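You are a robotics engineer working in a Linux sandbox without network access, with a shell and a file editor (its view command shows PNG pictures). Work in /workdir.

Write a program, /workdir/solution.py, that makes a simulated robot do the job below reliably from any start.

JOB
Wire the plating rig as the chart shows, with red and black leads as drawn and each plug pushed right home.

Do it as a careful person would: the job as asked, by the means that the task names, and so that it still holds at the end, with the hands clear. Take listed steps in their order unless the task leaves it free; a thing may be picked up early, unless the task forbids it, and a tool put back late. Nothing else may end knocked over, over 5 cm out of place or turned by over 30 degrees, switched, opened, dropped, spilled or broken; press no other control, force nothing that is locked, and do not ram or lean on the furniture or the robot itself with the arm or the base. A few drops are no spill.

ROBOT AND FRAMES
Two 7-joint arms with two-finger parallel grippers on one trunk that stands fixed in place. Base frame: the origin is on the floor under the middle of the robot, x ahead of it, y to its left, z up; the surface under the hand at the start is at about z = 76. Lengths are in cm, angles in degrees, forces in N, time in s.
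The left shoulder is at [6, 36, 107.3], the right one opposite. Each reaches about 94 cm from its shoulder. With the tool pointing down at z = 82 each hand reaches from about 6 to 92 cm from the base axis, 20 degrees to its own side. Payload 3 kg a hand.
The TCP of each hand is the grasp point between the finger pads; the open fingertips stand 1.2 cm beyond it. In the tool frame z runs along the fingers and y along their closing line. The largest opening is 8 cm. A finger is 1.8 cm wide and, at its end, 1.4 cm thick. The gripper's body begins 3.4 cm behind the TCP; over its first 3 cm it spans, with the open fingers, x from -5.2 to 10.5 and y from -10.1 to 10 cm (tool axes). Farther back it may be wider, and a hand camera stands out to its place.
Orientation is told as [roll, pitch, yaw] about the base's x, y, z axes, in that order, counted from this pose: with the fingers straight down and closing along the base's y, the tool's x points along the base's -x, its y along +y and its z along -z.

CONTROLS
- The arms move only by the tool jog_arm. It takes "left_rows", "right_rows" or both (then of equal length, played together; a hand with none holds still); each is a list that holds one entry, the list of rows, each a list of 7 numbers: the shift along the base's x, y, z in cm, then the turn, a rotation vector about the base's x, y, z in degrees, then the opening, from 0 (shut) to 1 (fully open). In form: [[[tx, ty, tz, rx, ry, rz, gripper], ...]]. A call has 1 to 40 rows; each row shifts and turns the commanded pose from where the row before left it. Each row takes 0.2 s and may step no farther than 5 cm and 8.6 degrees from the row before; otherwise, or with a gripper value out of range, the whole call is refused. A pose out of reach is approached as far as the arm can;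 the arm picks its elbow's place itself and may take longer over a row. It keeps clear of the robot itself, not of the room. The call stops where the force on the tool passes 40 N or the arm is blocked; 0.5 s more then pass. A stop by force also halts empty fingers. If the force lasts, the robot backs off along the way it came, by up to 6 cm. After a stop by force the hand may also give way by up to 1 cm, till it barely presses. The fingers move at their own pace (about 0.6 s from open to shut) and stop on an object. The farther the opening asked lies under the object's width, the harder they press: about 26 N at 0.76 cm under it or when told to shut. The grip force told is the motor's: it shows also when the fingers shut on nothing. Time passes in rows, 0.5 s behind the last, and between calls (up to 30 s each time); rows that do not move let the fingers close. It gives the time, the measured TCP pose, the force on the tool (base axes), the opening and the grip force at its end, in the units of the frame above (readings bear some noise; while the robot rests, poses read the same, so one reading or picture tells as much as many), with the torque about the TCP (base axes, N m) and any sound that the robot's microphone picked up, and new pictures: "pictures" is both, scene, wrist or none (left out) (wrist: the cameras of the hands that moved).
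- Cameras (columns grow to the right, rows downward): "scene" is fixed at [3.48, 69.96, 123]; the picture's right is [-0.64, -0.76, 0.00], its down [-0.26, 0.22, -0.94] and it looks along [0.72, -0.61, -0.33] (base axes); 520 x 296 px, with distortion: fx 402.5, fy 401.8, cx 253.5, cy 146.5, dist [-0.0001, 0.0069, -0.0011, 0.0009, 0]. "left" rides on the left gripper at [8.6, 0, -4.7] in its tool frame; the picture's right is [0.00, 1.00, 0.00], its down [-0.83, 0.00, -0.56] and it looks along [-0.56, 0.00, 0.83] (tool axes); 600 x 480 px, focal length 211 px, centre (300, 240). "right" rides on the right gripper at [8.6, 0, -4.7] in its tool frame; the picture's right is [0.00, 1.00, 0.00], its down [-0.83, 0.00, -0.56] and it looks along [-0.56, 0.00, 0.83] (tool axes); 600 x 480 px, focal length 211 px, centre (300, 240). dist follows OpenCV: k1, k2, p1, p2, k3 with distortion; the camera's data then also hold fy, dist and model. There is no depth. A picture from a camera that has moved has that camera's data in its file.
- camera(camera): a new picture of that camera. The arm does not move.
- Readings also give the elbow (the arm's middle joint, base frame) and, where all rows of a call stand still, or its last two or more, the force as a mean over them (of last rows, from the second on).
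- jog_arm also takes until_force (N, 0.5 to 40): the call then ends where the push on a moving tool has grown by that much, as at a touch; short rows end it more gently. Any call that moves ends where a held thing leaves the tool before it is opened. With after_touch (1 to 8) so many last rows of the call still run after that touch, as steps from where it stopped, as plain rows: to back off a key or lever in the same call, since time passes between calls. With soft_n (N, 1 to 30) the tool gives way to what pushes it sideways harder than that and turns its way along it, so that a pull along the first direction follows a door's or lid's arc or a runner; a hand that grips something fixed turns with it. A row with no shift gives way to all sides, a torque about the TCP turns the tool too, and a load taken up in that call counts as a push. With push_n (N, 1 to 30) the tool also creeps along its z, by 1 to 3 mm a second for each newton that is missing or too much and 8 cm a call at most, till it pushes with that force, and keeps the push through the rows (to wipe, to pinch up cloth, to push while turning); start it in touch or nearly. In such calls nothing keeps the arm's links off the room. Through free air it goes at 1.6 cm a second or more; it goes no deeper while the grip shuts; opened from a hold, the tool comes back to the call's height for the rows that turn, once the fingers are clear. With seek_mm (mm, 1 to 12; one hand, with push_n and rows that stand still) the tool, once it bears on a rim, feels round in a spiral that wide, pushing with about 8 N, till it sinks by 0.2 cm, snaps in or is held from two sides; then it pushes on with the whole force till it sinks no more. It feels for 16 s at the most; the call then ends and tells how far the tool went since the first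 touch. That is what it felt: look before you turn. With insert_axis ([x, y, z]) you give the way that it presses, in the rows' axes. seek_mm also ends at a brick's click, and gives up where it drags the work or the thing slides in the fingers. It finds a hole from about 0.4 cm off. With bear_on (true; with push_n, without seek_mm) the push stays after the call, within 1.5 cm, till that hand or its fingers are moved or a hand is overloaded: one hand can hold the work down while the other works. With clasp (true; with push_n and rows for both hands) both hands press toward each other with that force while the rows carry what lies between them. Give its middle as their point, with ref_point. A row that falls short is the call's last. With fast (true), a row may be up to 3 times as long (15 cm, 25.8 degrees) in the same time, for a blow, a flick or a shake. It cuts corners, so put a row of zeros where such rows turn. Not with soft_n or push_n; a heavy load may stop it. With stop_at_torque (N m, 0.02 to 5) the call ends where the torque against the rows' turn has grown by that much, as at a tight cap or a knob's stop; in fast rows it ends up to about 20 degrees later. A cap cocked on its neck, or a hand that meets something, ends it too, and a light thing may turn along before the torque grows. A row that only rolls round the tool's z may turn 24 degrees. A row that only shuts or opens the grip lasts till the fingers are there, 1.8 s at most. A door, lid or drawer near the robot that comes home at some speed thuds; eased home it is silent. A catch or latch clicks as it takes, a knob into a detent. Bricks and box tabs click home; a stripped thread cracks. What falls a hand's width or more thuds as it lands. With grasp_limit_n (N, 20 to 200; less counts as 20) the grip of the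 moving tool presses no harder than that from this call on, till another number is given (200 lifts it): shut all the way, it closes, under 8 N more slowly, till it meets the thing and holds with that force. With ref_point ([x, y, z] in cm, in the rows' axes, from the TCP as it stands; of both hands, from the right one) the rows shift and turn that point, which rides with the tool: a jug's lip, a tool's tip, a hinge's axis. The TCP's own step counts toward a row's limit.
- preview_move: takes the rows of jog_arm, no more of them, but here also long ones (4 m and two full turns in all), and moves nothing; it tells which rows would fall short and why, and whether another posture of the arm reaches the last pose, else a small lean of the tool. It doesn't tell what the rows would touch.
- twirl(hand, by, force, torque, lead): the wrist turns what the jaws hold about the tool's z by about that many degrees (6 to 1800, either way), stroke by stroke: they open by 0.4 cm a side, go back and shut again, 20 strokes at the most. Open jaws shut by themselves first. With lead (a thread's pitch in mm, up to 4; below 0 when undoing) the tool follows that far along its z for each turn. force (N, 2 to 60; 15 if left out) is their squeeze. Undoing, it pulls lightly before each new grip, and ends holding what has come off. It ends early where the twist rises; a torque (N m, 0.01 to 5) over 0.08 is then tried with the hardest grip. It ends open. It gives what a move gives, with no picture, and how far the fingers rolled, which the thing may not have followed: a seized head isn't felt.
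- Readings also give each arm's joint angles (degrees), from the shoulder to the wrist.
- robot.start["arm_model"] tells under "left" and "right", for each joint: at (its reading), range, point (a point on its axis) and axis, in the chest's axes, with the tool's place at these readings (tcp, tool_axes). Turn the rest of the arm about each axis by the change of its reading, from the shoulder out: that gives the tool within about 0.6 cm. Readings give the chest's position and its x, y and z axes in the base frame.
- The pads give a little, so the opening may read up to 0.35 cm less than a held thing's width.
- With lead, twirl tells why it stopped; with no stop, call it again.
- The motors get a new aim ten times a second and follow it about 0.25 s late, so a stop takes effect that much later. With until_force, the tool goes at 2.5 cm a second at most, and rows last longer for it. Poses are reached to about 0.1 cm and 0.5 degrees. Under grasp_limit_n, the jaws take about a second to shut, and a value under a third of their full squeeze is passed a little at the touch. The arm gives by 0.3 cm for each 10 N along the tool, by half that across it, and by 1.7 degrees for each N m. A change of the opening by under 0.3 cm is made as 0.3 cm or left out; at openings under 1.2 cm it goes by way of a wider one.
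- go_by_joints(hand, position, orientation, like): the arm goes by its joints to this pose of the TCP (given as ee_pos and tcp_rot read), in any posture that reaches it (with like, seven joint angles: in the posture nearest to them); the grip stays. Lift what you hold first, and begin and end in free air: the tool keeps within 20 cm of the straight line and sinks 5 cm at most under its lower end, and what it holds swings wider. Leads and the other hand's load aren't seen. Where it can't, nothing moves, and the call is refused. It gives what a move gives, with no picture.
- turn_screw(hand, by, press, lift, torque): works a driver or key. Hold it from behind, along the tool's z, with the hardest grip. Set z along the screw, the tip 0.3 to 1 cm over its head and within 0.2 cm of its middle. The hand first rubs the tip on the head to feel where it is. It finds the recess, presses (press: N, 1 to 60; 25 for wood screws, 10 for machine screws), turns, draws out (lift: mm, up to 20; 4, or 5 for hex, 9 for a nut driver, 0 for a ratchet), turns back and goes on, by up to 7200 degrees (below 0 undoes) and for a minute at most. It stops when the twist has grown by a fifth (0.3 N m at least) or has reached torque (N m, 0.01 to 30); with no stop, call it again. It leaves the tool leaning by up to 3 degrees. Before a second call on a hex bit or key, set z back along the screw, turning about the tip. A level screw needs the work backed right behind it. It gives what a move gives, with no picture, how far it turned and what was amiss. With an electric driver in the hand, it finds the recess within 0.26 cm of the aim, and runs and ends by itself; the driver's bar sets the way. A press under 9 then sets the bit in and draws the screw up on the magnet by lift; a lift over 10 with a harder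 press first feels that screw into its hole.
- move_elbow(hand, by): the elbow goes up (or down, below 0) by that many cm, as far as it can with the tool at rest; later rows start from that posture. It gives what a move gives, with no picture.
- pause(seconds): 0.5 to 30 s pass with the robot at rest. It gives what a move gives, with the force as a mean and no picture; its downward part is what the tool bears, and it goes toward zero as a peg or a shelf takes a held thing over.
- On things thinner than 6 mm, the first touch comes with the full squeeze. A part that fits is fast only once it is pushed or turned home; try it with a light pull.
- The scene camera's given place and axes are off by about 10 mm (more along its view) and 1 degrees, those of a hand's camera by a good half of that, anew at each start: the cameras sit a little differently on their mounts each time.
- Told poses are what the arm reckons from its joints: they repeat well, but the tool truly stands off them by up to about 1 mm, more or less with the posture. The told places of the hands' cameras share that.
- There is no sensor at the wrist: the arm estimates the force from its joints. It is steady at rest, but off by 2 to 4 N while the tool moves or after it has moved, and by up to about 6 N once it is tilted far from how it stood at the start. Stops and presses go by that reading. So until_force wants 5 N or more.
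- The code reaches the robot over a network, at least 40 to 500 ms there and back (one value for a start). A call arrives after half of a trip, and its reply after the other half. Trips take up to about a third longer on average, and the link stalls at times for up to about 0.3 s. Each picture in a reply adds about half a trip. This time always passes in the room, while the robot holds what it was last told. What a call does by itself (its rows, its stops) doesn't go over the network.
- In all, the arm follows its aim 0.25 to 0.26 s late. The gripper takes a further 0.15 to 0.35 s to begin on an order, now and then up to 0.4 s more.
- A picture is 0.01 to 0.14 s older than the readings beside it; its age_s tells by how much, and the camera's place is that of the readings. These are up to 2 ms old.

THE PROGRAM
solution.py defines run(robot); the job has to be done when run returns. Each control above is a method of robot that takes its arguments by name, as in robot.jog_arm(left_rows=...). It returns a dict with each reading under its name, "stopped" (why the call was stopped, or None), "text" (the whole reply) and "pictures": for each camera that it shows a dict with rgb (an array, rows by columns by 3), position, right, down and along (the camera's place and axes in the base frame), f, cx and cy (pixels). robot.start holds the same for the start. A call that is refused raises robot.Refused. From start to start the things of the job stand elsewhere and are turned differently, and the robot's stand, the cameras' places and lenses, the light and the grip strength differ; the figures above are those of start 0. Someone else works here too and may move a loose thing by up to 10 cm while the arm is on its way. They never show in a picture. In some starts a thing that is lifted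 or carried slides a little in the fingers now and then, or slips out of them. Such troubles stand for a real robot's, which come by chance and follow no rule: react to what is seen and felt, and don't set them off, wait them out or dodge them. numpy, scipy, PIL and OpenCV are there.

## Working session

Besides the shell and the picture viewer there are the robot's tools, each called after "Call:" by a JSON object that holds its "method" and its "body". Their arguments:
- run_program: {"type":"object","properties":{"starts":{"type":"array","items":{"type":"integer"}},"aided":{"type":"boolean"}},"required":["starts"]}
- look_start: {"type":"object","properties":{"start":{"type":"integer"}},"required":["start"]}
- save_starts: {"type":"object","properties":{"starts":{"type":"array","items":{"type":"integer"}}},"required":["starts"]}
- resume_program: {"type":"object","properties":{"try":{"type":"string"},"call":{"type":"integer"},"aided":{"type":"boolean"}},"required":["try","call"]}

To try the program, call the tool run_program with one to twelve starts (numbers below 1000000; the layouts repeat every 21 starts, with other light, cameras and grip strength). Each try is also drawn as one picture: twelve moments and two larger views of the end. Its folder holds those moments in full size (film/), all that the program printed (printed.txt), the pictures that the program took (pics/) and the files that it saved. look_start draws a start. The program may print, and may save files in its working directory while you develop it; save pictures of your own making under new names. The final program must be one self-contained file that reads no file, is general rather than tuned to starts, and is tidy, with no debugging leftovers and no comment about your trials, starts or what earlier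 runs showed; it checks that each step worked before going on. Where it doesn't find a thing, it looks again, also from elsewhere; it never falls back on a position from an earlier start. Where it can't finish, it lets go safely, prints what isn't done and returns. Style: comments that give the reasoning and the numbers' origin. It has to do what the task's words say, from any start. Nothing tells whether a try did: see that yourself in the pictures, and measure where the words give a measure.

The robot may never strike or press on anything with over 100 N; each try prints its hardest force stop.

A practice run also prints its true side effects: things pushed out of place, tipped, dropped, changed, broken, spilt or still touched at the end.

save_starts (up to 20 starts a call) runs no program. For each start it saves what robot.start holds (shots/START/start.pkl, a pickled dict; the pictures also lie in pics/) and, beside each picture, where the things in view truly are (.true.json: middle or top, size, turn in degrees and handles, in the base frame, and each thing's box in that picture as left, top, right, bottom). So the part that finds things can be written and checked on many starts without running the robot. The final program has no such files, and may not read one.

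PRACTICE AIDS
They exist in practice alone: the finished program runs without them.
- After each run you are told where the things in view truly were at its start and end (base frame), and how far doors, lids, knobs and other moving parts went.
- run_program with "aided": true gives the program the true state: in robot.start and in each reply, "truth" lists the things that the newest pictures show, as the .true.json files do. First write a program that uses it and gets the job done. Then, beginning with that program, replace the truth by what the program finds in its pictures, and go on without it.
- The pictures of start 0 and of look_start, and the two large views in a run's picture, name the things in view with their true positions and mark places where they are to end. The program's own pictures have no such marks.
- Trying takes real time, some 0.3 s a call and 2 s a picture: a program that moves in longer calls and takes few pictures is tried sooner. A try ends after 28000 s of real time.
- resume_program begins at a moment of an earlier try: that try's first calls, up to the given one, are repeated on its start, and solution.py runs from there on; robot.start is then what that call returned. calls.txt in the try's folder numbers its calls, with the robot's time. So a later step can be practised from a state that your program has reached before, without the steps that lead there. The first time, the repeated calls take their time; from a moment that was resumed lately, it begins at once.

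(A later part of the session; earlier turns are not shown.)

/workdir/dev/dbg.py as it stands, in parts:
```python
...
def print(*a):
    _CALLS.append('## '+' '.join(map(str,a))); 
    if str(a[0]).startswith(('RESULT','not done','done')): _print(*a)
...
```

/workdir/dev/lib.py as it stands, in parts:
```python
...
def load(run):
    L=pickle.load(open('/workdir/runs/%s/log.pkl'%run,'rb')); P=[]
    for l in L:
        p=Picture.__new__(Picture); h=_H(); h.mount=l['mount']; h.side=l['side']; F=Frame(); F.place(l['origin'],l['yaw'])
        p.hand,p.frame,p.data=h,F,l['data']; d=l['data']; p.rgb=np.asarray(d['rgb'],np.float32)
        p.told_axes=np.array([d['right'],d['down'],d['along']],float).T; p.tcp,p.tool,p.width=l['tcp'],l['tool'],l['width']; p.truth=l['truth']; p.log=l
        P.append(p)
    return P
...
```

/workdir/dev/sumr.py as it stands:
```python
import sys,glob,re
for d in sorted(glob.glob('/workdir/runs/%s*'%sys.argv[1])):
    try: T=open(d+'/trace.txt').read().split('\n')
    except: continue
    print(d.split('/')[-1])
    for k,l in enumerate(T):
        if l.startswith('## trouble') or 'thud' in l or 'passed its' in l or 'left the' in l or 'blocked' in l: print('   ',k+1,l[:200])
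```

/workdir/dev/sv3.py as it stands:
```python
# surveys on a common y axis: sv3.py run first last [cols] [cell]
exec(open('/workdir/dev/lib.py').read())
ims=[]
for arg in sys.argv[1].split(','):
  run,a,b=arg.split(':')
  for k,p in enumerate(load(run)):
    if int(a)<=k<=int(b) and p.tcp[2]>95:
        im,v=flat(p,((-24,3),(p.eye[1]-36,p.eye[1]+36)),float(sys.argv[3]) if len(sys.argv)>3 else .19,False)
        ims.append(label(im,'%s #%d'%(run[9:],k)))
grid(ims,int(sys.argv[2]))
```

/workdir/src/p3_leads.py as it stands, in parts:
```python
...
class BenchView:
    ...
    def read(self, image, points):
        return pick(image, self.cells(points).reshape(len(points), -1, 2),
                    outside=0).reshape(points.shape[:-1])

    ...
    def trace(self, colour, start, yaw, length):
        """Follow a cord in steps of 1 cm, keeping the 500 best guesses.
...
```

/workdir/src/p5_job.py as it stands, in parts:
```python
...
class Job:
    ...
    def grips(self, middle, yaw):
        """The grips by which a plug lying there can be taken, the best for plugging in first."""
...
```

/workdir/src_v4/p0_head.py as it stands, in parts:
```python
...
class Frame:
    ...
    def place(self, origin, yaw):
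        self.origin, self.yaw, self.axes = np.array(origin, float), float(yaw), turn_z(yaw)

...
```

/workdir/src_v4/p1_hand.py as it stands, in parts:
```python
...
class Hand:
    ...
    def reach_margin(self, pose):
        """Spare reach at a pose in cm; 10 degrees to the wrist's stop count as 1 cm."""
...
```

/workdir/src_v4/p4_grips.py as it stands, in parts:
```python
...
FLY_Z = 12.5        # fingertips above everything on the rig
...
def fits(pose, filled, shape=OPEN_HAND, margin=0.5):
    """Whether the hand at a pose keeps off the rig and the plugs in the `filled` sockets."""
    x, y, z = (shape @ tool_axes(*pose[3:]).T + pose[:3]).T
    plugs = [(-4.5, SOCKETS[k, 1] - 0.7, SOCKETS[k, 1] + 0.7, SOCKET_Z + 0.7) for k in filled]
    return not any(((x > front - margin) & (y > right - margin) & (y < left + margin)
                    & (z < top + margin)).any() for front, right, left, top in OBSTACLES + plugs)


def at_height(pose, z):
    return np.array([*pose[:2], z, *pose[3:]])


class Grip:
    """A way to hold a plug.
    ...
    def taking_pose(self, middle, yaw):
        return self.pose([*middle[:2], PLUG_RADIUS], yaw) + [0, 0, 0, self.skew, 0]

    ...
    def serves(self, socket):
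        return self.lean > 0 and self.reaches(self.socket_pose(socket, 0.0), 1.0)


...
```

```bash
cd /workdir; sed -n 546,590p runs/030_start408/trace.txt | cut -c1-230 | sed 's/ J\[.*//'; python3 dev/sv3.py 030_start408:80:95 3 .16
```

```text
left n3 {} -> [-9.7, -1.92, 3.31, -32.6, -0.1] w2.58 F[1.2, 1.6, -0.1] t970.9  
left n7 {'until_force': 6} -> [-9.64, -1.87, 1.75, -33.1, -0.1] w2.58 F[-0.4, 3.7, -0.6] t973.0  
left n3 {} -> [-9.6, -2.0, 2.43, -33.1, 0.1] w0.24 F[-4.3, 2.7, 13.6] t974.9  
left n3 {} -> [-9.69, -2.01, 2.43, -33.0, 0.1] w2.55 F[0.0, 4.7, -0.6] t977.5  
## trouble: the fingers shut to 0.24 cm on the red plug at (-9.5, -2.2)
left n3 {} -> [-9.69, -2.01, 2.43, -33.0, 0.1] w2.55 F[-0.2, 4.6, -0.8] t978.8  
left n6 {} -> [-9.69, -1.89, 11.7, -33.1, 0.1] w2.55 F[1.8, 1.7, -1.1] t980.7  
left n11 {} -> [-6.9, 37.95, 22.03, -0.2, -0.4] w2.55 F[0.6, 1.7, 0.4] t984.3  
look left #86
left n7 {} -> [-7.05, 7.21, 22.1, 0.01, 0.1] w2.55 F[2.1, 0.9, -0.5] t987.6  
look left #87
## plugs: r(-8.1,34.6) 76 s1.57 c0.55 L, r(-3.7,32.6) -90 s1.57 c0.19, r(-8.5,-1.8) -44 s1.32 c1.00, r(-3.7,72.8) 88 s1.43 c0.01 L
left n6 {} -> [-9.99, -19.04, 22.03, 0.17, 0.1] w2.55 F[1.1, 2.2, -1.1] t991.5  
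look left #88
## plugs: r(-8.1,34.6) 76 s1.57 c0.55 L, r(-3.7,32.6) -90 s1.57 c0.19, r(-8.5,-1.8) -44 s1.32 c1.00, r(-3.7,72.8) 88 s1.43 c0.01 L
## taking r(-8.5,-1.8) -44 s1.32 c1.00 left lean 0 back 0 skew 15
left n5 {} -> [-8.72, -1.76, 12.39, -29.08, -0.0] w2.55 F[0.8, 1.3, 0.5] t995.9  
look left #89
left n1 {} -> [-8.63, -1.52, 8.81, -29.08, -0.1] w2.55 F[-1.7, 4.8, -1.3] t998.0  
left n3 {} -> [-8.53, -1.58, 3.32, -29.08, -0.1] w2.55 F[0.7, 1.8, -1.4] t999.3  
left n7 {'until_force': 6} -> [-8.63, -1.55, 1.72, -29.08, 0.4] w2.55 F[1.8, 1.6, -1.0] t1001.4  
left n3 {} -> [-8.64, -1.56, 1.73, -28.58, 0.4] w1.16 F[0.9, 0.7, -0.8] t1002.9  ['inhand 0.44 0.11 -1.18']
left n4 {'until_force': 14} -> [-8.59, -1.61, 8.64, -28.58, 0.3] w1.16 F[3.7, 2.1, -4.0] t1006.5  ['inhand 0.37 0.13 -1.19']
## handing over at [-11.3  17.7   1.7 -75.    0. ]
left n8 {'until_force': 14} -> [-9.17, 2.81, 8.56, -41.28, 0.2] w1.16 F[7.6, -4.7, -8.6] t1009.6 stopped in row 3 (left hand): F changed by as much as was asked; the comman ['inhand 0.39 0.10 -1.11']
## trouble: the lead is caught on something
left n1 {'until_force': 14} -> [-9.19, 2.74, 8.69, -40.58, -0.0] w1.16 F[7.2, -6.7, -8.3] t1010.5  ['inhand 0.36 0.16 -1.14']
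left n2 {'until_force': 14} -> [-11.01, 2.91, 8.57, -41.28, 0.5] w1.16 F[15.1, -6.9, -10.7] t1012.1  ['inhand 0.42 0.13 -1.12']
left n3 {'until_force': 14} -> [-11.32, 3.07, 3.39, -40.98, 0.1] w1.16 F[4.3, 0.1, -2.2] t1015.0  ['inhand 0.40 0.16 -1.14']
left n6 {'until_force': 6} -> [-11.26, 2.83, 1.74, -41.38, 0.1] w1.16 F[4.1, 2.2, -0.2] t1016.9  ['inhand 0.39 0.08 -1.19']
left n3 {} -> [-11.2, 2.8, 1.68, -41.28, 0.2] w2.55 F[4.7, -0.6, 0.8] t1018.6  
left n3 {} -> [-11.24, 2.76, 12.46, -41.38, 0.1] w2.58 F[1.4, 2.4, -1.9] t1020.7  
left n10 {} -> [-7.05, 44.98, 26.98, 0.02, -0.1] w2.58 F[2.4, 2.2, -1.9] t1023.4  
look left #90
left n7 {} -> [-6.93, 14.13, 26.89, 0.02, 0.1] w2.58 F[2.8, 2.5, -1.3] t1026.7  
look left #91
left n3 {} -> [-18.1, 13.9, 27.07, -0.08, -0.0] w2.58 F[1.5, 3.9, -0.5] t1029.0  
look left #92
left n9 {} -> [-30.94, 44.04, 31.93, -0.08, -0.0] w2.58 F[1.1, 1.0, -1.0] t1031.9  
right n11 {} -> [-18.0, -14.16, 26.96, -0.28, -0.1] w2.58 F[-0.9, -0.6, -1.0] t1035.5  
look right #93
## trouble: the rig was not where it had been
right n12 {} -> [-21.48, -63.3, 31.89, 0.52, 0.2] w2.58 F[-0.9, -2.0, -1.5] t1041.0  
left n7 {} -> [-7.01, 51.99, 27.1, 0.32, 0.2] w2.58 F[0.8, 1.5, -0.4] t1043.9  
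look left #94
```

View /workdir/dev/a.png

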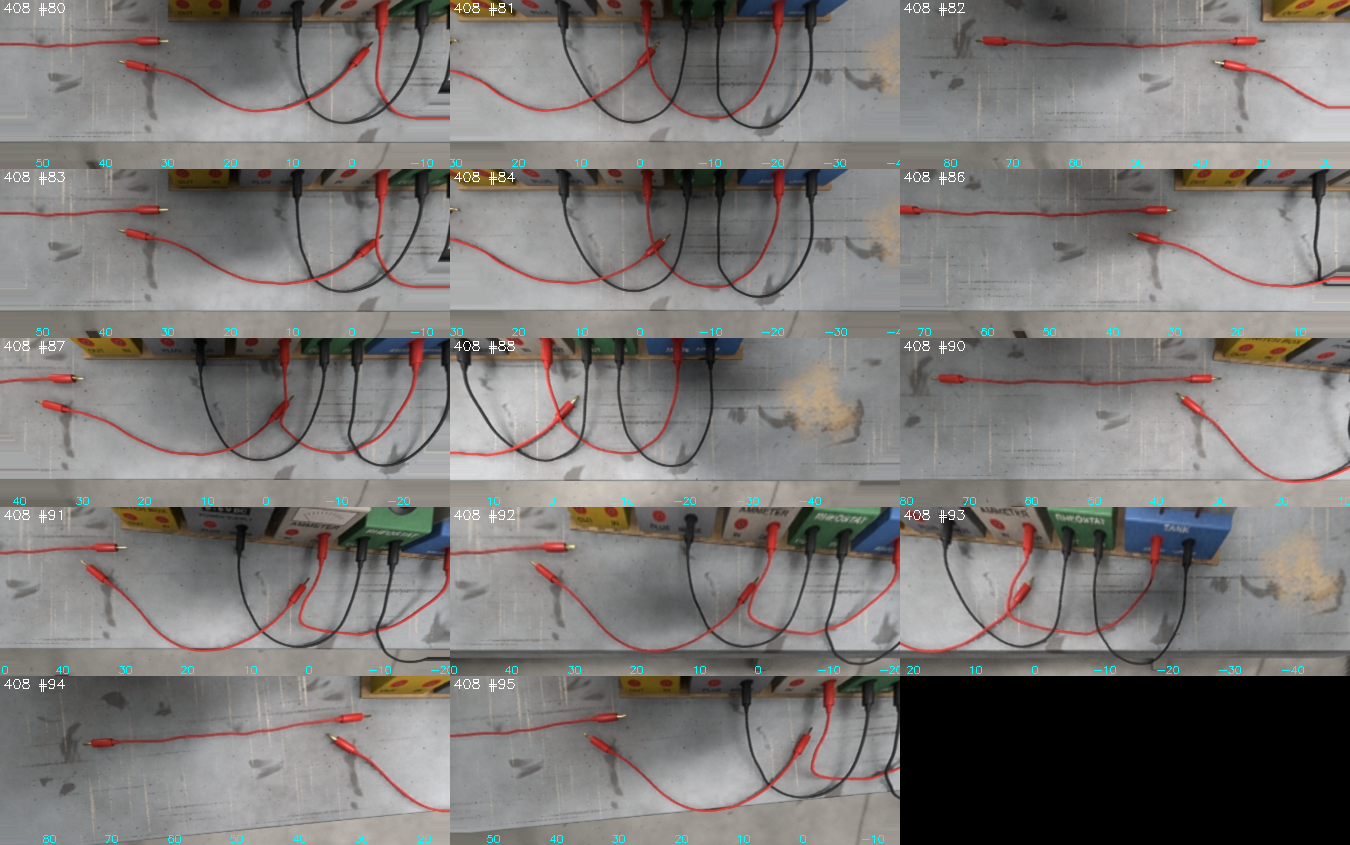

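```bash
cd /workdir; sed -n 591,640p runs/030_start408/trace.txt | cut -c1-230 | sed 's/ J\[.*//; s/stopped in row/STOP/; s/F changed by as.*//'; grep -n '^##' runs/030_start403/trace.txt | cut -c1-230 | sed -n 8,50p
```

```text
left n7 {} -> [-6.99, 21.04, 27.0, 0.02, -0.1] w2.58 F[1.9, 2.3, -1.1] t1047.1  
look left #95
## plugs: r(-7.8,33.0) 56 s1.53 c0.17 L, r(-3.7,31.3) -86 s1.48 c0.33, r(-7.9,71.4) 94 s1.55 c0.00 L, r(-7.8,0.6) -30 s1.46 c1.00
left n6 {} -> [-6.99, -5.07, 26.94, -0.19, -0.1] w2.58 F[0.1, 2.3, -2.4] t1051.0  
look left #96
## plugs: r(-7.8,33.0) 56 s1.53 c0.17 L, r(-3.7,31.3) -86 s1.48 c0.33, r(-7.9,71.4) 94 s1.55 c0.00 L, r(-7.9,0.5) -30 s1.19 c0.02
## taking r(-7.9,0.5) -30 s1.19 c0.02 left lean 22 back 0 skew 15
left n4 {} -> [-8.85, 1.11, 12.55, -14.98, 22.0] w2.58 F[2.4, 2.3, -1.6] t1054.5  
look left #97
## trouble: the red plug at (-7.9, 0.5) is no longer there
left n9 {} -> [-7.06, 37.94, 27.05, -0.18, -0.3] w2.58 F[0.7, 2.6, 1.4] t1057.5  
look left #98
left n7 {} -> [-6.91, 7.07, 27.04, 0.09, 0.4] w2.58 F[3.1, 3.4, -1.5] t1060.0  
look left #99
## plugs: r(-7.9,33.0) 56 s1.45 c0.00 L, r(-3.6,31.3) -84 s1.47 c0.16, r(-7.9,0.6) -30 s1.11 c1.00, r(-7.6,71.5) 94 s1.47 c0.00 L
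left n6 {} -> [-7.02, -19.09, 26.89, 0.14, -0.0] w2.58 F[0.5, 2.9, 0.6] t1063.1  
look left #100
## plugs: r(-7.9,33.0) 56 s1.45 c0.00 L, r(-3.6,31.3) -84 s1.47 c0.16, r(-7.9,0.4) -30 s1.50 c1.00, r(-7.6,71.5) 94 s1.47 c0.00 L, b(-12.4,-55.2) -96 s0.90 c1.00
## taking r(-7.9,0.4) -30 s1.50 c1.00 left lean 0 back 0 skew 0
left n6 {} -> [-8.11, 0.55, 12.47, -30.24, -0.2] w2.58 F[1.2, 4.0, 0.3] t1067.3  
look left #101
left n1 {} -> [-7.96, 0.75, 8.88, -29.74, -0.1] w2.58 F[1.1, 4.6, -2.3] t1068.6  
left n3 {} -> [-8.08, 0.83, 3.24, -30.14, -0.0] w2.58 F[2.7, 0.8, -0.2] t1069.9  
left n7 {'until_force': 6} -> [-7.96, 0.79, 1.75, -30.14, 0.1] w2.58 F[3.3, 1.7, -2.0] t1072.0  
left n3 {} -> [-7.97, 0.79, 1.74, -30.14, 0.1] w1.16 F[3.3, 1.7, -1.8] t1073.8  ['inhand 0.24 0.13 -1.09']
left n4 {'until_force': 14} -> [-7.95, 0.75, 8.75, -30.14, -0.0] w1.16 F[1.7, 1.8, -2.7] t1077.3  ['inhand 0.26 0.08 -1.10']
## handing over at [-11.3  17.7   1.7 -75.    0. ]
left n8 {'until_force': 14} -> [-8.52, 3.71, 8.52, -38.84, -0.4] w1.16 F[5.8, -1.8, -6.5] t1079.9 STOP 2 (left hand): 
## trouble: the lead is caught on something
left n1 {'until_force': 14} -> [-8.47, 3.71, 8.66, -38.34, -0.2] w1.16 F[5.5, -4.1, -7.6] t1080.8  ['inhand 0.26 0.13 -1.11']
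left n2 {'until_force': 14} -> [-11.09, 3.68, 8.58, -38.54, -0.4] w1.16 F[13.7, -5.9, -13.1] t1082.6  ['inhand 0.21 0.20 -1.13']
left n3 {'until_force': 14} -> [-11.52, 3.92, 3.23, -39.14, -0.3] w1.16 F[1.4, 2.5, -2.3] t1085.6  ['inhand 0.28 0.14 -1.18']
left n6 {'until_force': 6} -> [-11.15, 3.79, 1.74, -39.14, -0.0] w1.16 F[1.8, 2.8, 0.1] t1087.8 STOP 6 (left hand): 
left n3 {} -> [-11.15, 3.78, 1.74, -39.14, -0.0] w2.55 F[1.8, 2.7, -0.9] t1089.5  
left n3 {} -> [-11.28, 3.85, 11.69, -38.94, -0.6] w2.52 F[5.0, 1.1, -15.7] t1090.9  
left n3 {} -> [-11.25, 3.79, 11.78, -39.04, -0.7] w2.52 F[2.6, 1.5, -15.1] t1092.2  
left n1 {} -> [-11.25, 3.81, 12.5, -38.94, -0.6] w2.52 F[4.6, -0.7, -18.0] t1093.1  
left n10 {} -> [-7.15, 44.99, 22.67, -0.34, 0.3] w2.62 F[-6.8, -0.1, -6.3] t1095.8  ['pop']
look left #102
left n7 {} -> [-6.8, 13.99, 22.02, 0.26, 0.1] w2.58 F[0.8, 2.3, -0.2] t1099.2  ['thud']
look left #103
left n3 {} -> [-17.9, 13.92, 26.99, 0.26, 0.2] w2.58 F[0.9, 2.1, -1.9] t1101.6  
look left #104
left n8 {} -> [-32.0, 40.19, 31.97, -0.34, -0.1] w2.58 F[2.4, 3.4, -0.7] t1104.2  
## untwisting left
go_by_joints [4.6, -18.7, -23.8, 135.6, -8.6, 62.0, -20.1] t1106.1 None
right n12 {} -> [-18.0, -14.02, 26.91, 0.16, 0.2] w2.58 F[-0.7, -0.7, -0.8] t1110.0  
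look right #105
## trouble: the rig was not where it had been
right n13 {} -> [-21.74, -63.22, 31.98, -0.14, -0.1] w2.58 F[-1.0, -0.5, 0.2] t1115.2  
85:## DROP at [-13.8  29.5  34.5 -89.9   0.1]
88:## trouble: the left hand stopped: the held thing left the tool
93:## plugs: r(-10.4,7.4) 94 s1.57 c0.00 L, b(-5.7,23.4) 88 s1.34 c0.00 L, r(-2.9,34.4) -82 s1.46 c1.00, b(-5.2,33.8) -24 s1.43 c0.50, r(-3.9,74.7) 86 s1.57 c0.00 L, r(-2.8,12.2) 90 s1.25 c0.98 L, b(-12.8,10.9) -60 s1.26 c0.00, b(
94:## raking the r(-10.4,7.4) 94 s1.57 c0.00
104:## plugs: r(-2.9,12.1) 90 s1.57 c1.00 L, b(-5.7,23.4) 88 s1.34 c0.00 L, r(-2.9,34.6) -84 s1.46 c1.00, b(-14.5,9.9) -70 s1.38 c0.02, b(-5.4,33.9) -26 s1.38 c0.36, r(-3.8,74.7) 88 s1.56 c0.00 L, r(-12.9,7.3) 94 s1.23 c0.02 L, b(
105:## taking r(-12.9,7.3) 94 s1.23 c0.02 left lean 0 back 1 skew 0
113:## trouble: the fingers shut to 1.5 cm on the red plug at (-12.9, 7.4)
120:## plugs: r(-12.6,7.5) 92 s1.57 c0.02 L, r(-2.9,12.1) 90 s1.53 c1.00 L, r(-2.8,34.4) -82 s1.49 c1.00, b(-5.1,34.1) -30 s1.40 c0.94, b(-14.1,9.8) -74 s1.33 c0.00, b(-5.7,23.7) 88 s1.45 c0.00 L, b(-6.4,-16.6) -92 s1.23 c1.00, r(
121:## taking r(-12.6,7.5) 92 s1.57 c0.02 left lean 0 back 1 skew 0
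129:## trouble: the fingers shut to 1.5 cm on the red plug at (-12.6, 7.3)
136:## plugs: r(-2.8,12.0) 88 s1.45 c1.00 L, b(-5.7,23.4) 88 s1.43 c0.00 L, r(-2.9,34.5) -82 s1.40 c1.00, b(-13.8,10.0) -72 s1.24 c0.07, r(-12.1,7.6) 94 s1.28 c0.10 L, b(-5.1,34.1) -30 s1.31 c0.99, r(-3.9,74.8) 84 s1.50 c0.00 L, b
137:## taking r(-12.1,7.6) 94 s1.28 c0.10 left lean 0 back 1 skew 0
145:## trouble: the fingers shut to 1.5 cm on the red plug at (-11.9, 7.4)
152:## plugs: r(-2.8,12.0) 90 s1.58 c1.00 L, b(-5.6,23.4) 88 s1.35 c0.00 L, r(-2.8,34.4) -80 s1.46 c1.00, b(-13.2,10.1) -70 s1.39 c0.00, r(-3.9,74.7) 88 s1.54 c0.00 L, b(-5.2,34.1) -30 s1.35 c0.49, r(-10.6,7.4) 90 s1.22 c0.09 L, b
153:## raking the b(-5.6,23.4) 88 s1.35 c0.00
163:## plugs: r(-2.7,12.1) 88 s1.58 c0.20 L, b(-12.5,23.8) 102 s1.36 c0.00 L, r(-2.9,34.6) -84 s1.56 c1.00, r(-3.8,74.8) 86 s1.54 c0.00 L, b(-13.3,10.2) -70 s1.27 c0.02, b(-4.9,34.3) -34 s1.30 c1.00, r(-10.6,7.4) 90 s1.18 c1.00 L,
164:## taking b(-12.5,23.8) 102 s1.36 c0.00 left lean 0 back 1 skew 0
172:## towing to [-15.   85.7   1.7 -90.    0. ]
174:## DROP at [ -8.9   9.   31.8 -87.8  -0. ]
177:## trouble: the left hand stopped: the held thing left the tool
182:## plugs: r(-2.9,34.6) -82 s1.51 c1.00, r(-2.8,12.1) 88 s1.51 c0.20 L, r(-10.6,7.8) 90 s1.42 c1.00 L, b(-5.1,34.3) -32 s1.36 c1.00, b(-13.4,10.1) -68 s1.34 c0.00, b(-17.2,27.2) 116 s1.06 c1.00 L, b(-8.6,-11.4) -94 s1.16 c1.00,
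183:## taking b(-17.2,27.2) 116 s1.06 c1.00 left lean 0 back 1 skew 0
191:## towing to [-15.   85.7   1.7 -90.    0. ]
193:## DROP at [-16.   24.5  15.7 -67.    0.1]
196:## trouble: the left hand stopped: the held thing left the tool
201:## plugs: r(-2.8,12.1) 90 s1.58 c0.61 L, b(-13.2,10.2) -68 s1.40 c0.00, r(-10.6,7.8) 88 s1.35 c1.00 L, r(-2.8,34.5) -82 s1.43 c1.00, b(-5.1,34.2) -32 s1.41 c1.00, b(-16.6,28.2) 114 s1.34 c1.00 L, r(-3.9,74.7) 86 s1.52 c0.03 L,
202:## taking b(-16.6,28.2) 114 s1.34 c1.00 left lean 0 back 1 skew 0
210:## towing to [-15.   85.7   1.7 -90.    0. ]
226:## plugs: r(-2.9,12.2) 90 s1.51 c0.82 L, r(-10.9,7.5) 90 s1.59 c0.18 L, b(-14.4,45.5) -88 s1.36 c0.00, b(-13.3,10.2) -70 s1.36 c0.00, r(-2.8,34.5) -82 s1.44 c1.00, b(-5.0,34.2) -34 s1.42 c1.00, r(-3.8,74.9) 84 s1.51 c0.00 L
227:## raking the r(-2.9,12.2) 90 s1.51 c0.82
239:## plugs: b(-14.4,45.4) -88 s1.47 c0.00, r(-4.0,10.1) 54 s1.51 c0.01 L, r(-10.8,7.4) 80 s1.45 c0.30 L, r(-2.8,34.4) -82 s1.45 c1.00, b(-13.2,10.2) -70 s1.29 c0.00, b(-5.1,34.3) -34 s1.38 c1.00, r(-3.9,74.8) 86 s1.52 c0.00 L
240:## raking the r(-4.0,10.1) 54 s1.51 c0.01
250:## plugs: r(-7.6,10.8) 58 s1.52 c0.00 L, b(-14.4,45.3) -88 s1.35 c0.00, r(-11.6,7.4) 74 s1.44 c1.00 L, r(-2.9,34.5) -82 s1.47 c1.00, b(-5.1,34.2) -34 s1.40 c1.00, b(-13.3,10.2) -70 s1.21 c0.00, r(-3.9,74.8) 88 s1.48 c0.00 L
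251:## raking the r(-7.6,10.8) 58 s1.52 c0.00
261:## plugs: r(-12.6,11.8) 90 s1.58 c1.00 L, b(-14.3,45.3) -88 s1.29 c0.00, r(-2.8,34.5) -82 s1.44 c1.00, b(-5.0,34.2) -34 s1.36 c1.00, b(-15.0,9.8) -78 s1.23 c1.00, r(-3.8,74.8) 84 s1.48 c0.00 L, r(-13.7,7.5) 88 s0.95 c1.00 L
262:## taking r(-12.6,11.8) 90 s1.58 c1.00 left lean 0 back 1 skew 0
286:## towing to [ -7.4  78.7   1.7 -90.    0. ]
302:## plugs: b(-14.4,45.3) -88 s1.46 c0.00, r(-7.8,37.8) -88 s1.58 c1.00, b(-16.1,9.9) -76 s1.43 c0.00, r(-2.8,34.4) -82 s1.43 c1.00, r(-13.1,7.6) 88 s1.30 c0.04 L, b(-5.0,34.2) -34 s1.30 c1.00, r(-3.9,74.8) 86 s1.51 c1.00 L, r(-
306:## plugs: b(-14.4,45.3) -88 s1.46 c0.00, r(-7.8,37.8) -88 s1.58 c1.00, b(-16.1,9.9) -76 s1.43 c0.00, r(-2.8,34.4) -82 s1.43 c1.00, r(-13.1,7.6) 88 s1.30 c0.04 L, b(-5.0,34.2) -34 s1.30 c1.00, r(-3.9,74.8) 86 s1.51 c1.00 L, r(-
307:## taking r(-7.1,-32.2) -76 s1.28 c0.43 right lean 0 back 0 skew -15
315:## handing over at [-11.3 -13.3   1.7 -75.    0. ]
323:## taking r(-11.2,-13.5) -76 s1.52 c0.00 right lean 22 back 0 skew 0
331:## inserting in 8
```

```bash
cd /workdir; python3 - <<'E'
import glob,re,numpy as np
n=0;big=[]
for f in sorted(glob.glob('runs/02[2-7]*/trace.txt')+glob.glob('runs/030*/trace.txt')):
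    prev=None
    for k,l in enumerate(open(f)):
        m=re.search(r'inhand (\S+) (\S+) (-?[\d.]+)',l)
        if l.startswith('## taking') or l.startswith('## pushing') or 'DROP' in l: prev=None; n+=l.startswith('## taking')
        if m:
            v=np.array(list(map(float,m.groups())))
            if prev is not None and abs(v[0]-prev[0])>.3: big.append((f[5:17],k+1,prev,v,l[:70]))
            prev=v
print(n,len(big))
for b in big[:30]: print(*b)
E
grep -n '^##' runs/030_start403/trace.txt | cut -c1-150 | sed -n 51,85p
```

```text
422 133
022_start0/t 59 [-0.55 -0.02 -0.93] [ 0.36 -0.11 -1.09] left n3 {} -> [-5.35, 36.04, 1.75, -94.02, -0.3] w1.15 F[-1.3, -0.6, 1
022_start0/t 88 [ 0.33 -0.07 -1.06] [-0.19 -0.08 -1.05] left n3 {} -> [-14.88, 25.11, 1.71, -81.82, -0.1] w1.15 F[-1.0, 0.2, 2
022_start0/t 130 [-0.2  -0.07 -1.09] [-0.53 -0.01 -0.99] left n37 {} -> [-7.36, 77.26, 8.85, -90.22, -19.3] w1.15 F[-0.8, -0.6,
022_start0/t 470 [ 1.29  0.   -0.95] [ 0.97 -0.04 -0.9 ] left n2 {} -> [-2.76, 22.17, 4.56, 0.65, 20.7] w1.18 F[-26.5, 3.6, 5.0
022_start11/ 59 [-0.4  -0.01 -1.1 ] [ 0.3  -0.05 -1.1 ] left n3 {} -> [-8.87, 35.98, 1.73, -102.04, -0.0] w1.17 F[-0.3, -1.6, 
022_start11/ 77 [ 0.31 -0.03 -1.1 ] [-0.24  0.02 -1.09] left n3 {} -> [-17.48, 12.65, 1.72, -89.64, -0.2] w1.13 F[0.4, -1.1, -
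022_start11/ 97 [-0.22 -0.03 -1.11] [ 0.22 -0.08 -1.11] left n3 {} -> [-8.89, 38.71, 1.74, -95.94, 0.2] w1.17 F[-1.2, -0.7, 0.
022_start11/ 115 [ 0.25 -0.   -1.09] [-0.61  0.05 -1.06] left n3 {} -> [-11.42, 13.73, 1.69, -61.64, -0.1] w1.17 F[-1.1, -0.6, 
022_start11/ 376 [ 1.25  0.   -0.95] [ 0.21  0.07 -1.03] left n3 {} -> [-12.11, -2.22, 1.66, -106.22, -0.4] w1.17 F[1.3, -0.4, 
022_start11/ 582 [ 1.52  0.06 -0.99] [ 1.22  0.07 -0.96] left n2 {} -> [-2.35, 10.48, 4.69, -0.06, 20.9] w1.17 F[-22.1, -1.1, 3
022_start14/ 81 [-0.65 -0.01 -1.02] [-0.96 -0.02 -0.84] left n35 {} -> [-3.63, 71.74, 8.86, -89.99, -18.7] w1.15 F[0.6, -2.4, 
022_start14/ 111 [-0.98  0.03 -0.78] [-0.42 -0.04 -1.13] left n3 {} -> [-9.92, 9.28, 1.95, -137.29, -0.3] w1.15 F[1.6, 1.4, 3.3
022_start14/ 117 [-0.35  0.   -1.18] [-0.74  0.01 -1.  ] left n40 {} -> [-7.57, 77.35, 8.92, -89.69, -19.3] w1.15 F[1.9, -2.3, 
022_start14/ 131 [-0.76  0.03 -0.98] [ 0.27  0.01 -1.15] left n3 {} -> [-8.79, 39.66, 1.77, -92.09, -0.1] w1.15 F[-0.6, -0.7, 1
022_start14/ 160 [ 0.23  0.02 -1.17] [-0.69 -0.01 -0.98] left n3 {} -> [-13.26, 15.4, 1.7, -100.19, -0.1] w1.12 F[1.9, -0.4, 1.
022_start14/ 166 [-0.71 -0.   -1.03] [-1.03 -0.01 -0.74] left n38 {} -> [-11.36, 80.76, 8.86, -89.89, -18.8] w1.15 F[0.5, 0.7, 
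022_start14/ 401 [ 1.07 -0.01 -0.89] [ 0.43 -0.07 -0.95] left n3 {} -> [-8.34, 34.63, 1.67, 87.33, -0.0] w1.15 F[-0.4, 0.2, 1.5
022_start20/ 59 [-0.3   0.04 -1.15] [ 0.05  0.01 -1.25] left n3 {} -> [-6.4, 35.28, 1.81, -98.05, -0.3] w1.14 F[0.8, -1.5, 1.7
022_start20/ 77 [ 0.08  0.03 -1.3 ] [-0.3   0.08 -1.12] left n3 {} -> [-12.83, 21.76, 1.68, -87.65, -0.1] w1.14 F[0.3, -0.3, 2
022_start20/ 169 [-0.58 -0.04 -1.27] [ 0.09  0.03 -1.2 ] left n3 {} -> [-5.91, 38.92, 1.76, -87.75, -0.0] w1.14 F[1.3, 0.9, 0.3
022_start20/ 332 [ 1.17 -0.08 -1.05] [ 0.8   0.06 -1.01] left n3 {} -> [-14.74, 46.57, 1.57, -92.04, 21.9] w1.17 F[1.5, -3.3, 0
022_start20/ 427 [ 1.    0.03 -0.93] [ 0.49 -0.02 -1.18] left n3 {} -> [-9.03, 34.23, 1.74, 57.03, -0.3] w1.14 F[-0.3, 0.4, 1.5
022_start6/t 64 [-0.08  0.02 -1.06] [-0.61 -0.01 -1.01] left n3 {} -> [-15.98, 13.85, 1.71, -88.16, -0.1] w1.15 F[-1.5, -0.3, 
022_start6/t 84 [-0.6   0.04 -1.  ] [ 0.31 -0.01 -1.08] left n3 {} -> [-7.77, 35.96, 1.68, -100.16, -0.1] w1.15 F[0.2, 0.1, 0.
022_start6/t 113 [ 0.37 -0.03 -1.  ] [-0.18  0.02 -0.98] left n3 {} -> [-10.42, 14.62, 1.68, -122.96, -0.1] w1.17 F[-0.7, 0.1, 
022_start6/t 353 [ 1.29  0.03 -0.96] [ 0.41 -0.01 -1.12] left n3 {} -> [-12.77, -2.63, 1.82, -107.86, -0.0] w1.15 F[0.3, -0.3, 
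022_start8/t 59 [-0.1   0.08 -0.96] [ 0.43  0.1  -0.96] left n3 {} -> [-6.09, 35.44, 1.68, -98.31, -0.0] w1.15 F[-0.5, 0.0, 0.
022_start8/t 77 [ 0.46  0.13 -0.94] [-0.19  0.12 -1.02] left n3 {} -> [-11.9, 27.23, 1.74, -90.11, 0.2] w1.15 F[-0.4, -0.1, 1.
022_start8/t 452 [ 1.12 -0.17 -0.77] [ 0.77 -0.16 -0.73] right n2 {} -> [-2.4, -1.5, 4.55, -0.15, 21.3] w1.20 F[-22.8, -9.3, 4.
022_start8/t 455 [ 0.79 -0.15 -0.71] [ 0.42 -0.15 -0.74] right n2 {} -> [-2.04, -1.51, 4.56, -0.25, 21.5] w1.22 F[-25.0, -9.6, 
336:## pushing 8 from 0.51
343:## gap 8 -0.0
344:## a red plug is home in TANK ANODE
347:## far end of 8: r(-14.8,12.4) 88 s1.47 c1.00
348:## taking r(-14.8,12.4) 88 s1.47 c1.00 right lean 0 back 0 skew 0
373:## trouble: there is no room for the fingers beside the red plug at (-14.8, 12.3)
378:## far end of 8: r(-14.8,12.4) 86 s1.56 c0.00
379:## taking r(-14.8,12.4) 86 s1.56 c0.00 right lean 0 back 0 skew 0
387:## handing over at [-11.3  10.1   1.7  75.    0. ]
395:## far end of 8: r(-11.2,10.4) 74 s1.48 c0.00
396:## taking r(-11.2,10.4) 74 s1.48 c0.00 right lean 22 back 0 skew 0
404:## inserting in 5
410:## pushing 5 from 0.45
417:## gap 5 -0.0
418:## a red plug is home in AMMETER OUT
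424:## plugs: r(-7.9,37.8) -88 s1.56 c1.00, b(-14.4,45.5) -86 s1.32 c0.00, b(-18.8,9.4) -88 s1.36 c0.00, r(-2.9,34.5) -82 s1.48 c1.00, r(-4.0,74.7) 88
425:## taking b(-18.8,9.4) -88 s1.36 c0.00 left lean 22 back 0 skew 0
433:## handing over at [-11.5 -13.1   1.6 -75.   22. ]
442:## taking b(-11.1,-14.4) -76 s1.23 c0.00 right lean 22 back 0 skew 0
450:## inserting in 9
455:## pushing 9 from 0.53
462:## gap 9 -0.0
463:## a black plug is home in TANK CATHODE
466:## far end of 9: b(-10.1,6.3) 64 s1.30 c0.00
467:## taking b(-10.1,6.3) 64 s1.30 c0.00 right lean 0 back 0 skew -15
475:## handing over at [-11.3   5.5   1.7  75.    0. ]
483:## far end of 9: b(-11.1,5.6) 68 s1.30 c0.00
484:## taking b(-11.1,5.6) 68 s1.30 c0.00 right lean 0 back 0 skew 0
492:## handing over at [-11.3   5.5   1.7  75.    0. ]
500:## far end of 9: b(-11.2,5.8) 68 s1.33 c0.00
501:## taking b(-11.2,5.8) 68 s1.33 c0.00 right lean 0 back 0 skew 0
509:## handing over at [-11.3   5.5   1.7  75.    0. ]
517:## far end of 9: b(-11.1,5.7) 68 s1.31 c0.00
518:## taking b(-11.1,5.7) 68 s1.31 c0.00 right lean 0 back 0 skew 0
526:## handing over at [-11.3   5.5   1.7  75.    0. ]
```

```bash
cd /workdir; python3 - <<'E'
import glob,re,numpy as np
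n=0;big=[]
for f in sorted(glob.glob('runs/02[2-7]*/trace.txt')+glob.glob('runs/030*/trace.txt')):
    prev=None
    for k,l in enumerate(open(f)):
        m=re.search(r'-> \[(.*?)\].*inhand (\S+) (\S+) (-?[\d.]+)',l)
        if l.startswith('look') or 'DROP' in l: n+=prev is not None; prev=None
        if m:
            pose=np.array(list(map(float,m.group(1).split(','))))
            v=np.array(list(map(float,m.groups()[1:]))); a=np.radians(pose[4])
            t=np.array([v[0]*np.cos(a)+v[2]*np.sin(a),v[1],-v[0]*np.sin(a)+v[2]*np.cos(a)])
            if prev is not None and np.abs(t-prev).max()>.28 and pose[2]>5: big.append((f[5:17],k+1,prev.round(2),t.round(2),l[:70]))
            prev=t
print(n,len(big))
for b in big[:12]: print(*b)
E
cat > dev/rp.py <<'E'
exec(open('/workdir/dev/lib.py').read())
class R: pass
r=R(); r.start=pickle.load(open('/workdir/shots/4/start.pkl','rb'))
J=Job(r); P=load('030_start403'); J.frame.place(P[60].frame.origin,P[60].frame.yaw); print(J.frame.origin,J.frame.yaw); J.filled={5,8,9}
for yaw in (60,68,75,87):
    m=np.array([-11.1,5.6,.65])
    print(yaw,[(g.hand.side,g.lean,g.skew,g.serves(7)) for g in J.grips(m,yaw) if g.lean])
    for sk in (0,15,-15):
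        g=Grip(J.right,skew=sk); p=g.taking_pose(m,yaw); print('   ',sk,round(J.right.reach_margin(p),1),round(J.right.reach_margin(at_height(p,FLY_Z)),1),fits(p,J.filled))
E
python3 dev/rp.py
```

```text
618 3
022_start11/ 203 [ 0.71 -0.1  -1.34] [ 0.45 -0.14 -1.7 ] right n3 {'seek_mm': 5, 'push_n': 9, 'insert_axis': [0.999999375832096
025_start18/ 369 [ 0.65 -0.02 -1.33] [ 0.56  0.01 -1.84] left n35 {} -> [-5.2, -6.63, 8.9, -0.02, 22.4] w1.15 F[-0.3, 0.3, -0.6
030_start405 485 [ 0.59 -0.02 -1.25] [ 0.59 -0.01 -1.55] left n4 {'until_force': 14} -> [-7.34, 39.86, 8.8, -90.0, 21.8] w1.17 
[78.98140559 -6.95540864 76.11408268] -0.039370555055739095
60 [('right', 22.0, -15.0, np.True_), ('left', 22.0, -15.0, np.False_)]
    0 15.3 15.6 False
    15 14.3 15.6 False
    -15 14.0 13.8 True
68 []
    0 14.7 16.1 False
    15 13.5 14.7 False
    -15 15.0 14.8 False
75 [('right', 22.0, 15.0, np.True_)]
    0 14.1 15.4 False
    15 12.7 13.8 True
    -15 15.1 15.6 False
87 []
    0 12.8 14.0 False
    15 11.2 12.1 False
    -15 14.1 15.5 False
```

```bash
cd /workdir; cat > dev/rp.py <<'E'
exec(open('/workdir/dev/lib.py').read())
class R: pass
r=R(); r.start=pickle.load(open('/workdir/shots/4/start.pkl','rb'))
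J=Job(r)
for lean in (22,0):
  for y in (-13,5.6,18,28):
    out=[]
    for yaw in range(30,121,10):
        g=Grip(J.right,lean)
        out.append(next(x for x in np.arange(-3,-16,-.1) if fits(g.taking_pose([x,y,.65],yaw),set())))
    print(lean,y,np.round(out,1))
E
python3 dev/rp.py; grep -h -A9 '^## handing over' runs/02[5689]*/trace.txt | grep '^## \(handing\|taking\|raking\|trouble\)' | paste - - | awk '{$1="";print}' | cut -c1-140 | awk 'NR%3==0' | head -30
```

```text
22 -13 [ -5.6  -7.   -8.3  -9.3 -10.  -10.5 -10.6 -11.5 -12.1 -12.3]
22 5.6 [ -5.6  -7.   -8.3  -9.3 -10.  -10.5 -10.6 -11.7 -12.4 -12.7]
22 18 [ -5.6  -7.   -8.3  -9.3 -10.  -10.5 -10.6 -11.7 -12.4 -12.7]
22 28 [ -5.2  -7.   -8.3  -9.3 -10.  -10.5 -10.6 -11.5 -12.1 -12.3]
0 -13 [ -7.5  -8.7  -9.7 -10.4 -10.8 -10.9 -10.6 -10.8 -11.  -10.7]
0 5.6 [ -7.5  -8.7  -9.7 -10.4 -10.8 -10.7 -10.6 -11.  -10.7 -10.7]
0 18 [ -7.5  -8.7  -9.7 -10.4 -10.8 -10.9 -10.6 -11.  -11.  -10.7]
0 28 [ -7.5  -8.7  -9.7 -10.4 -10.8 -10.9 -10.6 -11.  -11.   -8.1]
 handing over the black plug at (-10.9, 42.2) -92 left 0.0 [-11.5 -13.1 1.6 -75. 22. ] ## handing over the red plug at (-13.2, -26.5) -108 l
 handing over the red plug at (-8.3, 35.1) 72 left 0.0 [-11.3 33.1 1.7 75. 0. ] ## handing over the black plug at (-10.2, 42.8) -92 left 0.0
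 handing over the red plug at (-8.6, 35.0) 72 left 0.0 [-11.3 33.1 1.7 75. 0. ] ## handing over the black plug at (-11.2, 42.2) -90 left 0.0
 handing over the red plug at (-14.7, -15.4) -116 left 0.0 [-11.5 -12.5 1.6 -75. 22. ] ## handing over the black plug at (-11.7, 42.2) -92 l
 handing over the black plug at (-14.7, 45.7) -92 left 0.0 [-11.5 6.3 1.6 -75. 22. ] ## handing over the red plug at (-8.2, 34.8) 72 left 15
 handing over the black plug at (-10.8, 41.9) -88 left 0.0 [-11.3 5.5 1.7 -75. 0. ] ## handing over the black plug at (-11.7, 42.8) -92 left
 taking r(-11.6,16.1) -88 s1.52 c0.00 left lean 22 back 0 skew 0 ## handing over at [-11.5 -13.1 1.6 -75. 22. ]
 handing over at [-11.5 6.3 1.6 -75. 22. ] ## taking b(-11.3,5.0) -76 s1.45 c0.00 right lean 22 back 0 skew 0
 handing over at [-11.5 -4.5 1.6 -75. 22. ] ## taking r(-11.2,-5.8) -76 s1.57 c0.00 right lean 22 back 0 skew 0
 handing over at [-11.5 -13.1 1.6 -75. 22. ] ## taking b(-11.5,-14.4) -76 s1.34 c0.02 right lean 22 back 0 skew 0
 handing over at [-11.5 -13.1 1.6 -75. 22. ] ## taking b(-11.2,-14.2) -74 s1.38 c0.01 right lean 22 back 0 skew 0
 taking b(-11.1,-14.6) -76 s1.43 c0.00 right lean 22 back 0 skew 0 ## handing over at [-11.5 6.3 1.6 -75. 22. ]
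 taking r(-11.2,-5.6) -74 s1.58 c0.00 right lean 22 back 0 skew 0 ## handing over at [-11.3 33.1 1.7 75. 0. ]
 taking r(-11.1,-5.9) -76 s1.58 c0.00 right lean 22 back 0 skew 0 ## handing over at [-11.3 33.1 1.7 75. 0. ]
 handing over at [-11.3 5.5 1.7 -75. 0. ] ## taking b(-11.1,5.0) -76 s1.47 c0.00 left lean 22 back 0 skew 0
 taking b(-11.2,-14.2) -76 s1.22 c0.00 right lean 22 back 0 skew 0 ## handing over at [-11.5 -13.1 1.6 -75. 22. ]
 taking b(-11.4,-18.1) -76 s1.45 c0.00 right lean 22 back 0 skew 0 ## handing over at [-11.5 -4.5 1.6 -75. 22. ]
 handing over at [-11.5 -17.1 1.6 -75. 22. ] ## taking b(-11.3,-18.2) -74 s1.55 c0.05 right lean 22 back 0 skew 0
 taking r(-11.6,-14.1) -84 s1.54 c0.00 right lean 22 back 0 skew 15 ## handing over at [-11.5 -13.1 1.6 -75. 22. ]
```

```bash
cd /workdir; python3 dev/sumr.py 030_start405; sed -n 483,500p runs/030_start405/trace.txt | cut -c1-230 | sed 's/ J\[.*//; s/stopped in row/STOP/; s/F changed by as.*\[/[/'; python3 dev/sumr.py 030_start412 | cut -c1-120; python3 dev/sumr.py 030_start406 | cut -c1-120 | head -12
```

```text
030_start405
    52 ## trouble: the left hand stopped: the held thing left the tool
    272 ## trouble: there is no room for the fingers beside the black plug at (-14.0, 45.6)
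    305 ## trouble: there is no room for the fingers beside the black plug at (-13.3, 45.8)
    338 ## trouble: there is no room for the fingers beside the black plug at (-15.6, 45.2)
left n7 {'until_force': 6} -> [-7.34, 39.87, 1.61, -89.8, 22.0] w2.57 F[-0.1, -1.0, 1.7] t856.1  
left n3 {} -> [-7.34, 39.86, 1.62, -89.8, 22.0] w1.17 F[-0.3, -1.1, 1.9] t858.0  ['inhand 1.02 -0.02 -0.94']
left n4 {'until_force': 14} -> [-7.34, 39.86, 8.8, -90.0, 21.8] w1.17 F[0.4, -1.2, -0.6] t861.7  ['inhand 1.12 -0.01 -1.22']
## inserting in 4
left n27 {'until_force': 14} -> [-5.25, 3.37, 8.81, -0.1, 22.3] w1.17 F[0.2, 0.9, 1.4] t879.3  ['inhand 1.24 0.07 -1.23']
left n3 {'until_force': 14} -> [-4.76, 3.47, 4.67, -0.2, 22.3] w1.17 F[0.1, 0.0, 0.3] t881.7  ['inhand 1.15 0.06 -1.29']
left n1 {'until_force': 14} -> [-4.81, 3.35, 4.68, 0.2, 21.6] w1.17 F[-0.2, 0.4, 0.3] t882.6  ['inhand 1.20 -0.03 -1.30']
left n10 {'until_force': 7} -> [-3.94, 3.39, 4.7, 0.4, 21.9] w1.17 F[-0.7, 0.7, 0.4] t884.7 STOP 6 (left hand): ['inhand 1.13 0.03 -1.22']
left n3 {'seek_mm': 5, 'push_n': 9, 'insert_axis': [0.9999985029247468, 0.0017303607327119103, 0.0]} -> [-2.81, 3.39, 5.08, 0.0, 20.8] w1.17 F[-1.6, 0.1, 0.0] t891.1 STOP 3 (left hand): it sank and bears again, or is hel
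## pushing 4 from 0.41
left n2 {} -> [-2.3, 3.33, 5.08, -0.1, 20.5] w1.17 F[-10.7, 2.3, 0.2] t892.3  ['snap', 'inhand 1.09 0.10 -1.30']
left n1 {} -> [-2.31, 3.33, 5.07, -0.1, 20.7] w1.17 F[-4.0, 0.6, -0.1] t893.2  ['inhand 1.10 0.10 -1.29']
left n3 {} -> [-2.21, 3.39, 5.07, -0.1, 20.7] w2.57 F[-0.9, 0.5, -0.3] t895.0  
left n5 {} -> [-4.19, 3.4, 12.49, -0.1, 20.7] w2.57 F[0.9, 0.7, 1.0] t897.0  
left n8 {} -> [-1.98, 10.81, 12.98, 60.1, 0.3] w2.57 F[0.1, -0.4, 0.6] t899.5  
look left #74
## gap 4 0.04
## a red plug is home in AMMETER IN
030_start412
    87 left n2 {} -> [-15.0, 81.72, 14.47, -90.03, 0.2] w2.96 F[0.0, 0.0, 0.3] t192.6  ['thud'] J[-38, 36, 5, 92, -4, 53
    89 ## trouble: the left hand stopped: the held thing left the tool
    131 left n2 {} -> [-13.22, 15.83, 34.56, -89.84, -0.2] w3.04 F[0.3, -0.9, 0.7] t271.6  ['thud'] J[6, 19, 22, 89, -8,
    133 ## trouble: the left hand stopped: the held thing left the tool
    178 left n2 {} -> [-7.29, 52.88, 33.66, -89.81, -0.0] w2.96 F[-0.7, -1.0, 1.0] t371.1  ['thud'] J[-20, 20, 14, 88, -
    180 ## trouble: the left hand stopped: the held thing left the tool
    439 ## trouble: the fingers shut to 0.59 cm on the red plug at (-2.0, 35.8)
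    499 ## trouble: there is no room for the fingers beside the red plug at (-10.7, 33.0)
    530 ## trouble: there is no room for the fingers beside the red plug at (-10.5, 33.3)
    561 ## trouble: there is no room for the fingers beside the red plug at (-10.6, 33.2)
    592 ## trouble: there is no room for the fingers beside the red plug at (-10.7, 33.1)
    623 ## trouble: there is no room for the fingers beside the red plug at (-10.6, 33.1)
    654 ## trouble: there is no room for the fingers beside the red plug at (-10.6, 33.3)
    676 ## trouble: the fingers shut to 1.52 cm on the red plug at (-10.7, 33.1)
    698 ## trouble: the fingers shut to 1.52 cm on the red plug at (-10.4, 33.0)
    720 ## trouble: the fingers shut to 1.52 cm on the red plug at (-10.1, 32.9)
030_start406
    48 left n2 {} -> [-3.6, 30.91, 34.61, -90.23, 0.2] w2.97 F[0.9, 0.6, 0.5] t82.4  ['thud'] J[-9, 28, 20, 76, -9, 78, 
    50 ## trouble: the left hand stopped: the held thing left the tool
    70 left n2 {} -> [-13.6, 28.43, 34.49, -89.76, -0.1] w2.95 F[1.0, 1.7, 1.5] t115.9  ['thud'] J[-15, 9, 25, 103, -4, 
    71 left n2 {} -> [-13.6, 28.43, 34.49, -89.76, -0.1] w0.00 F[1.0, 1.8, 1.4] t117.4  ['thud, thud'] J[-15, 9, 25, 103
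    72 ## trouble: the left hand stopped: the held thing left the tool
    131 left n2 {} -> [-7.22, 76.31, 10.76, -89.91, -0.1] w2.97 F[1.9, 1.6, 1.9] t227.6  ['thud'] J[-42, 54, 18, 68, -16
    133 ## trouble: the left hand stopped: the held thing left the tool
    358 ## trouble: no loose black lead is to be seen
    364 ## trouble: no loose black lead is to be seen
    370 ## trouble: no loose black lead is to be seen
    376 ## trouble: no loose black lead is to be seen
```

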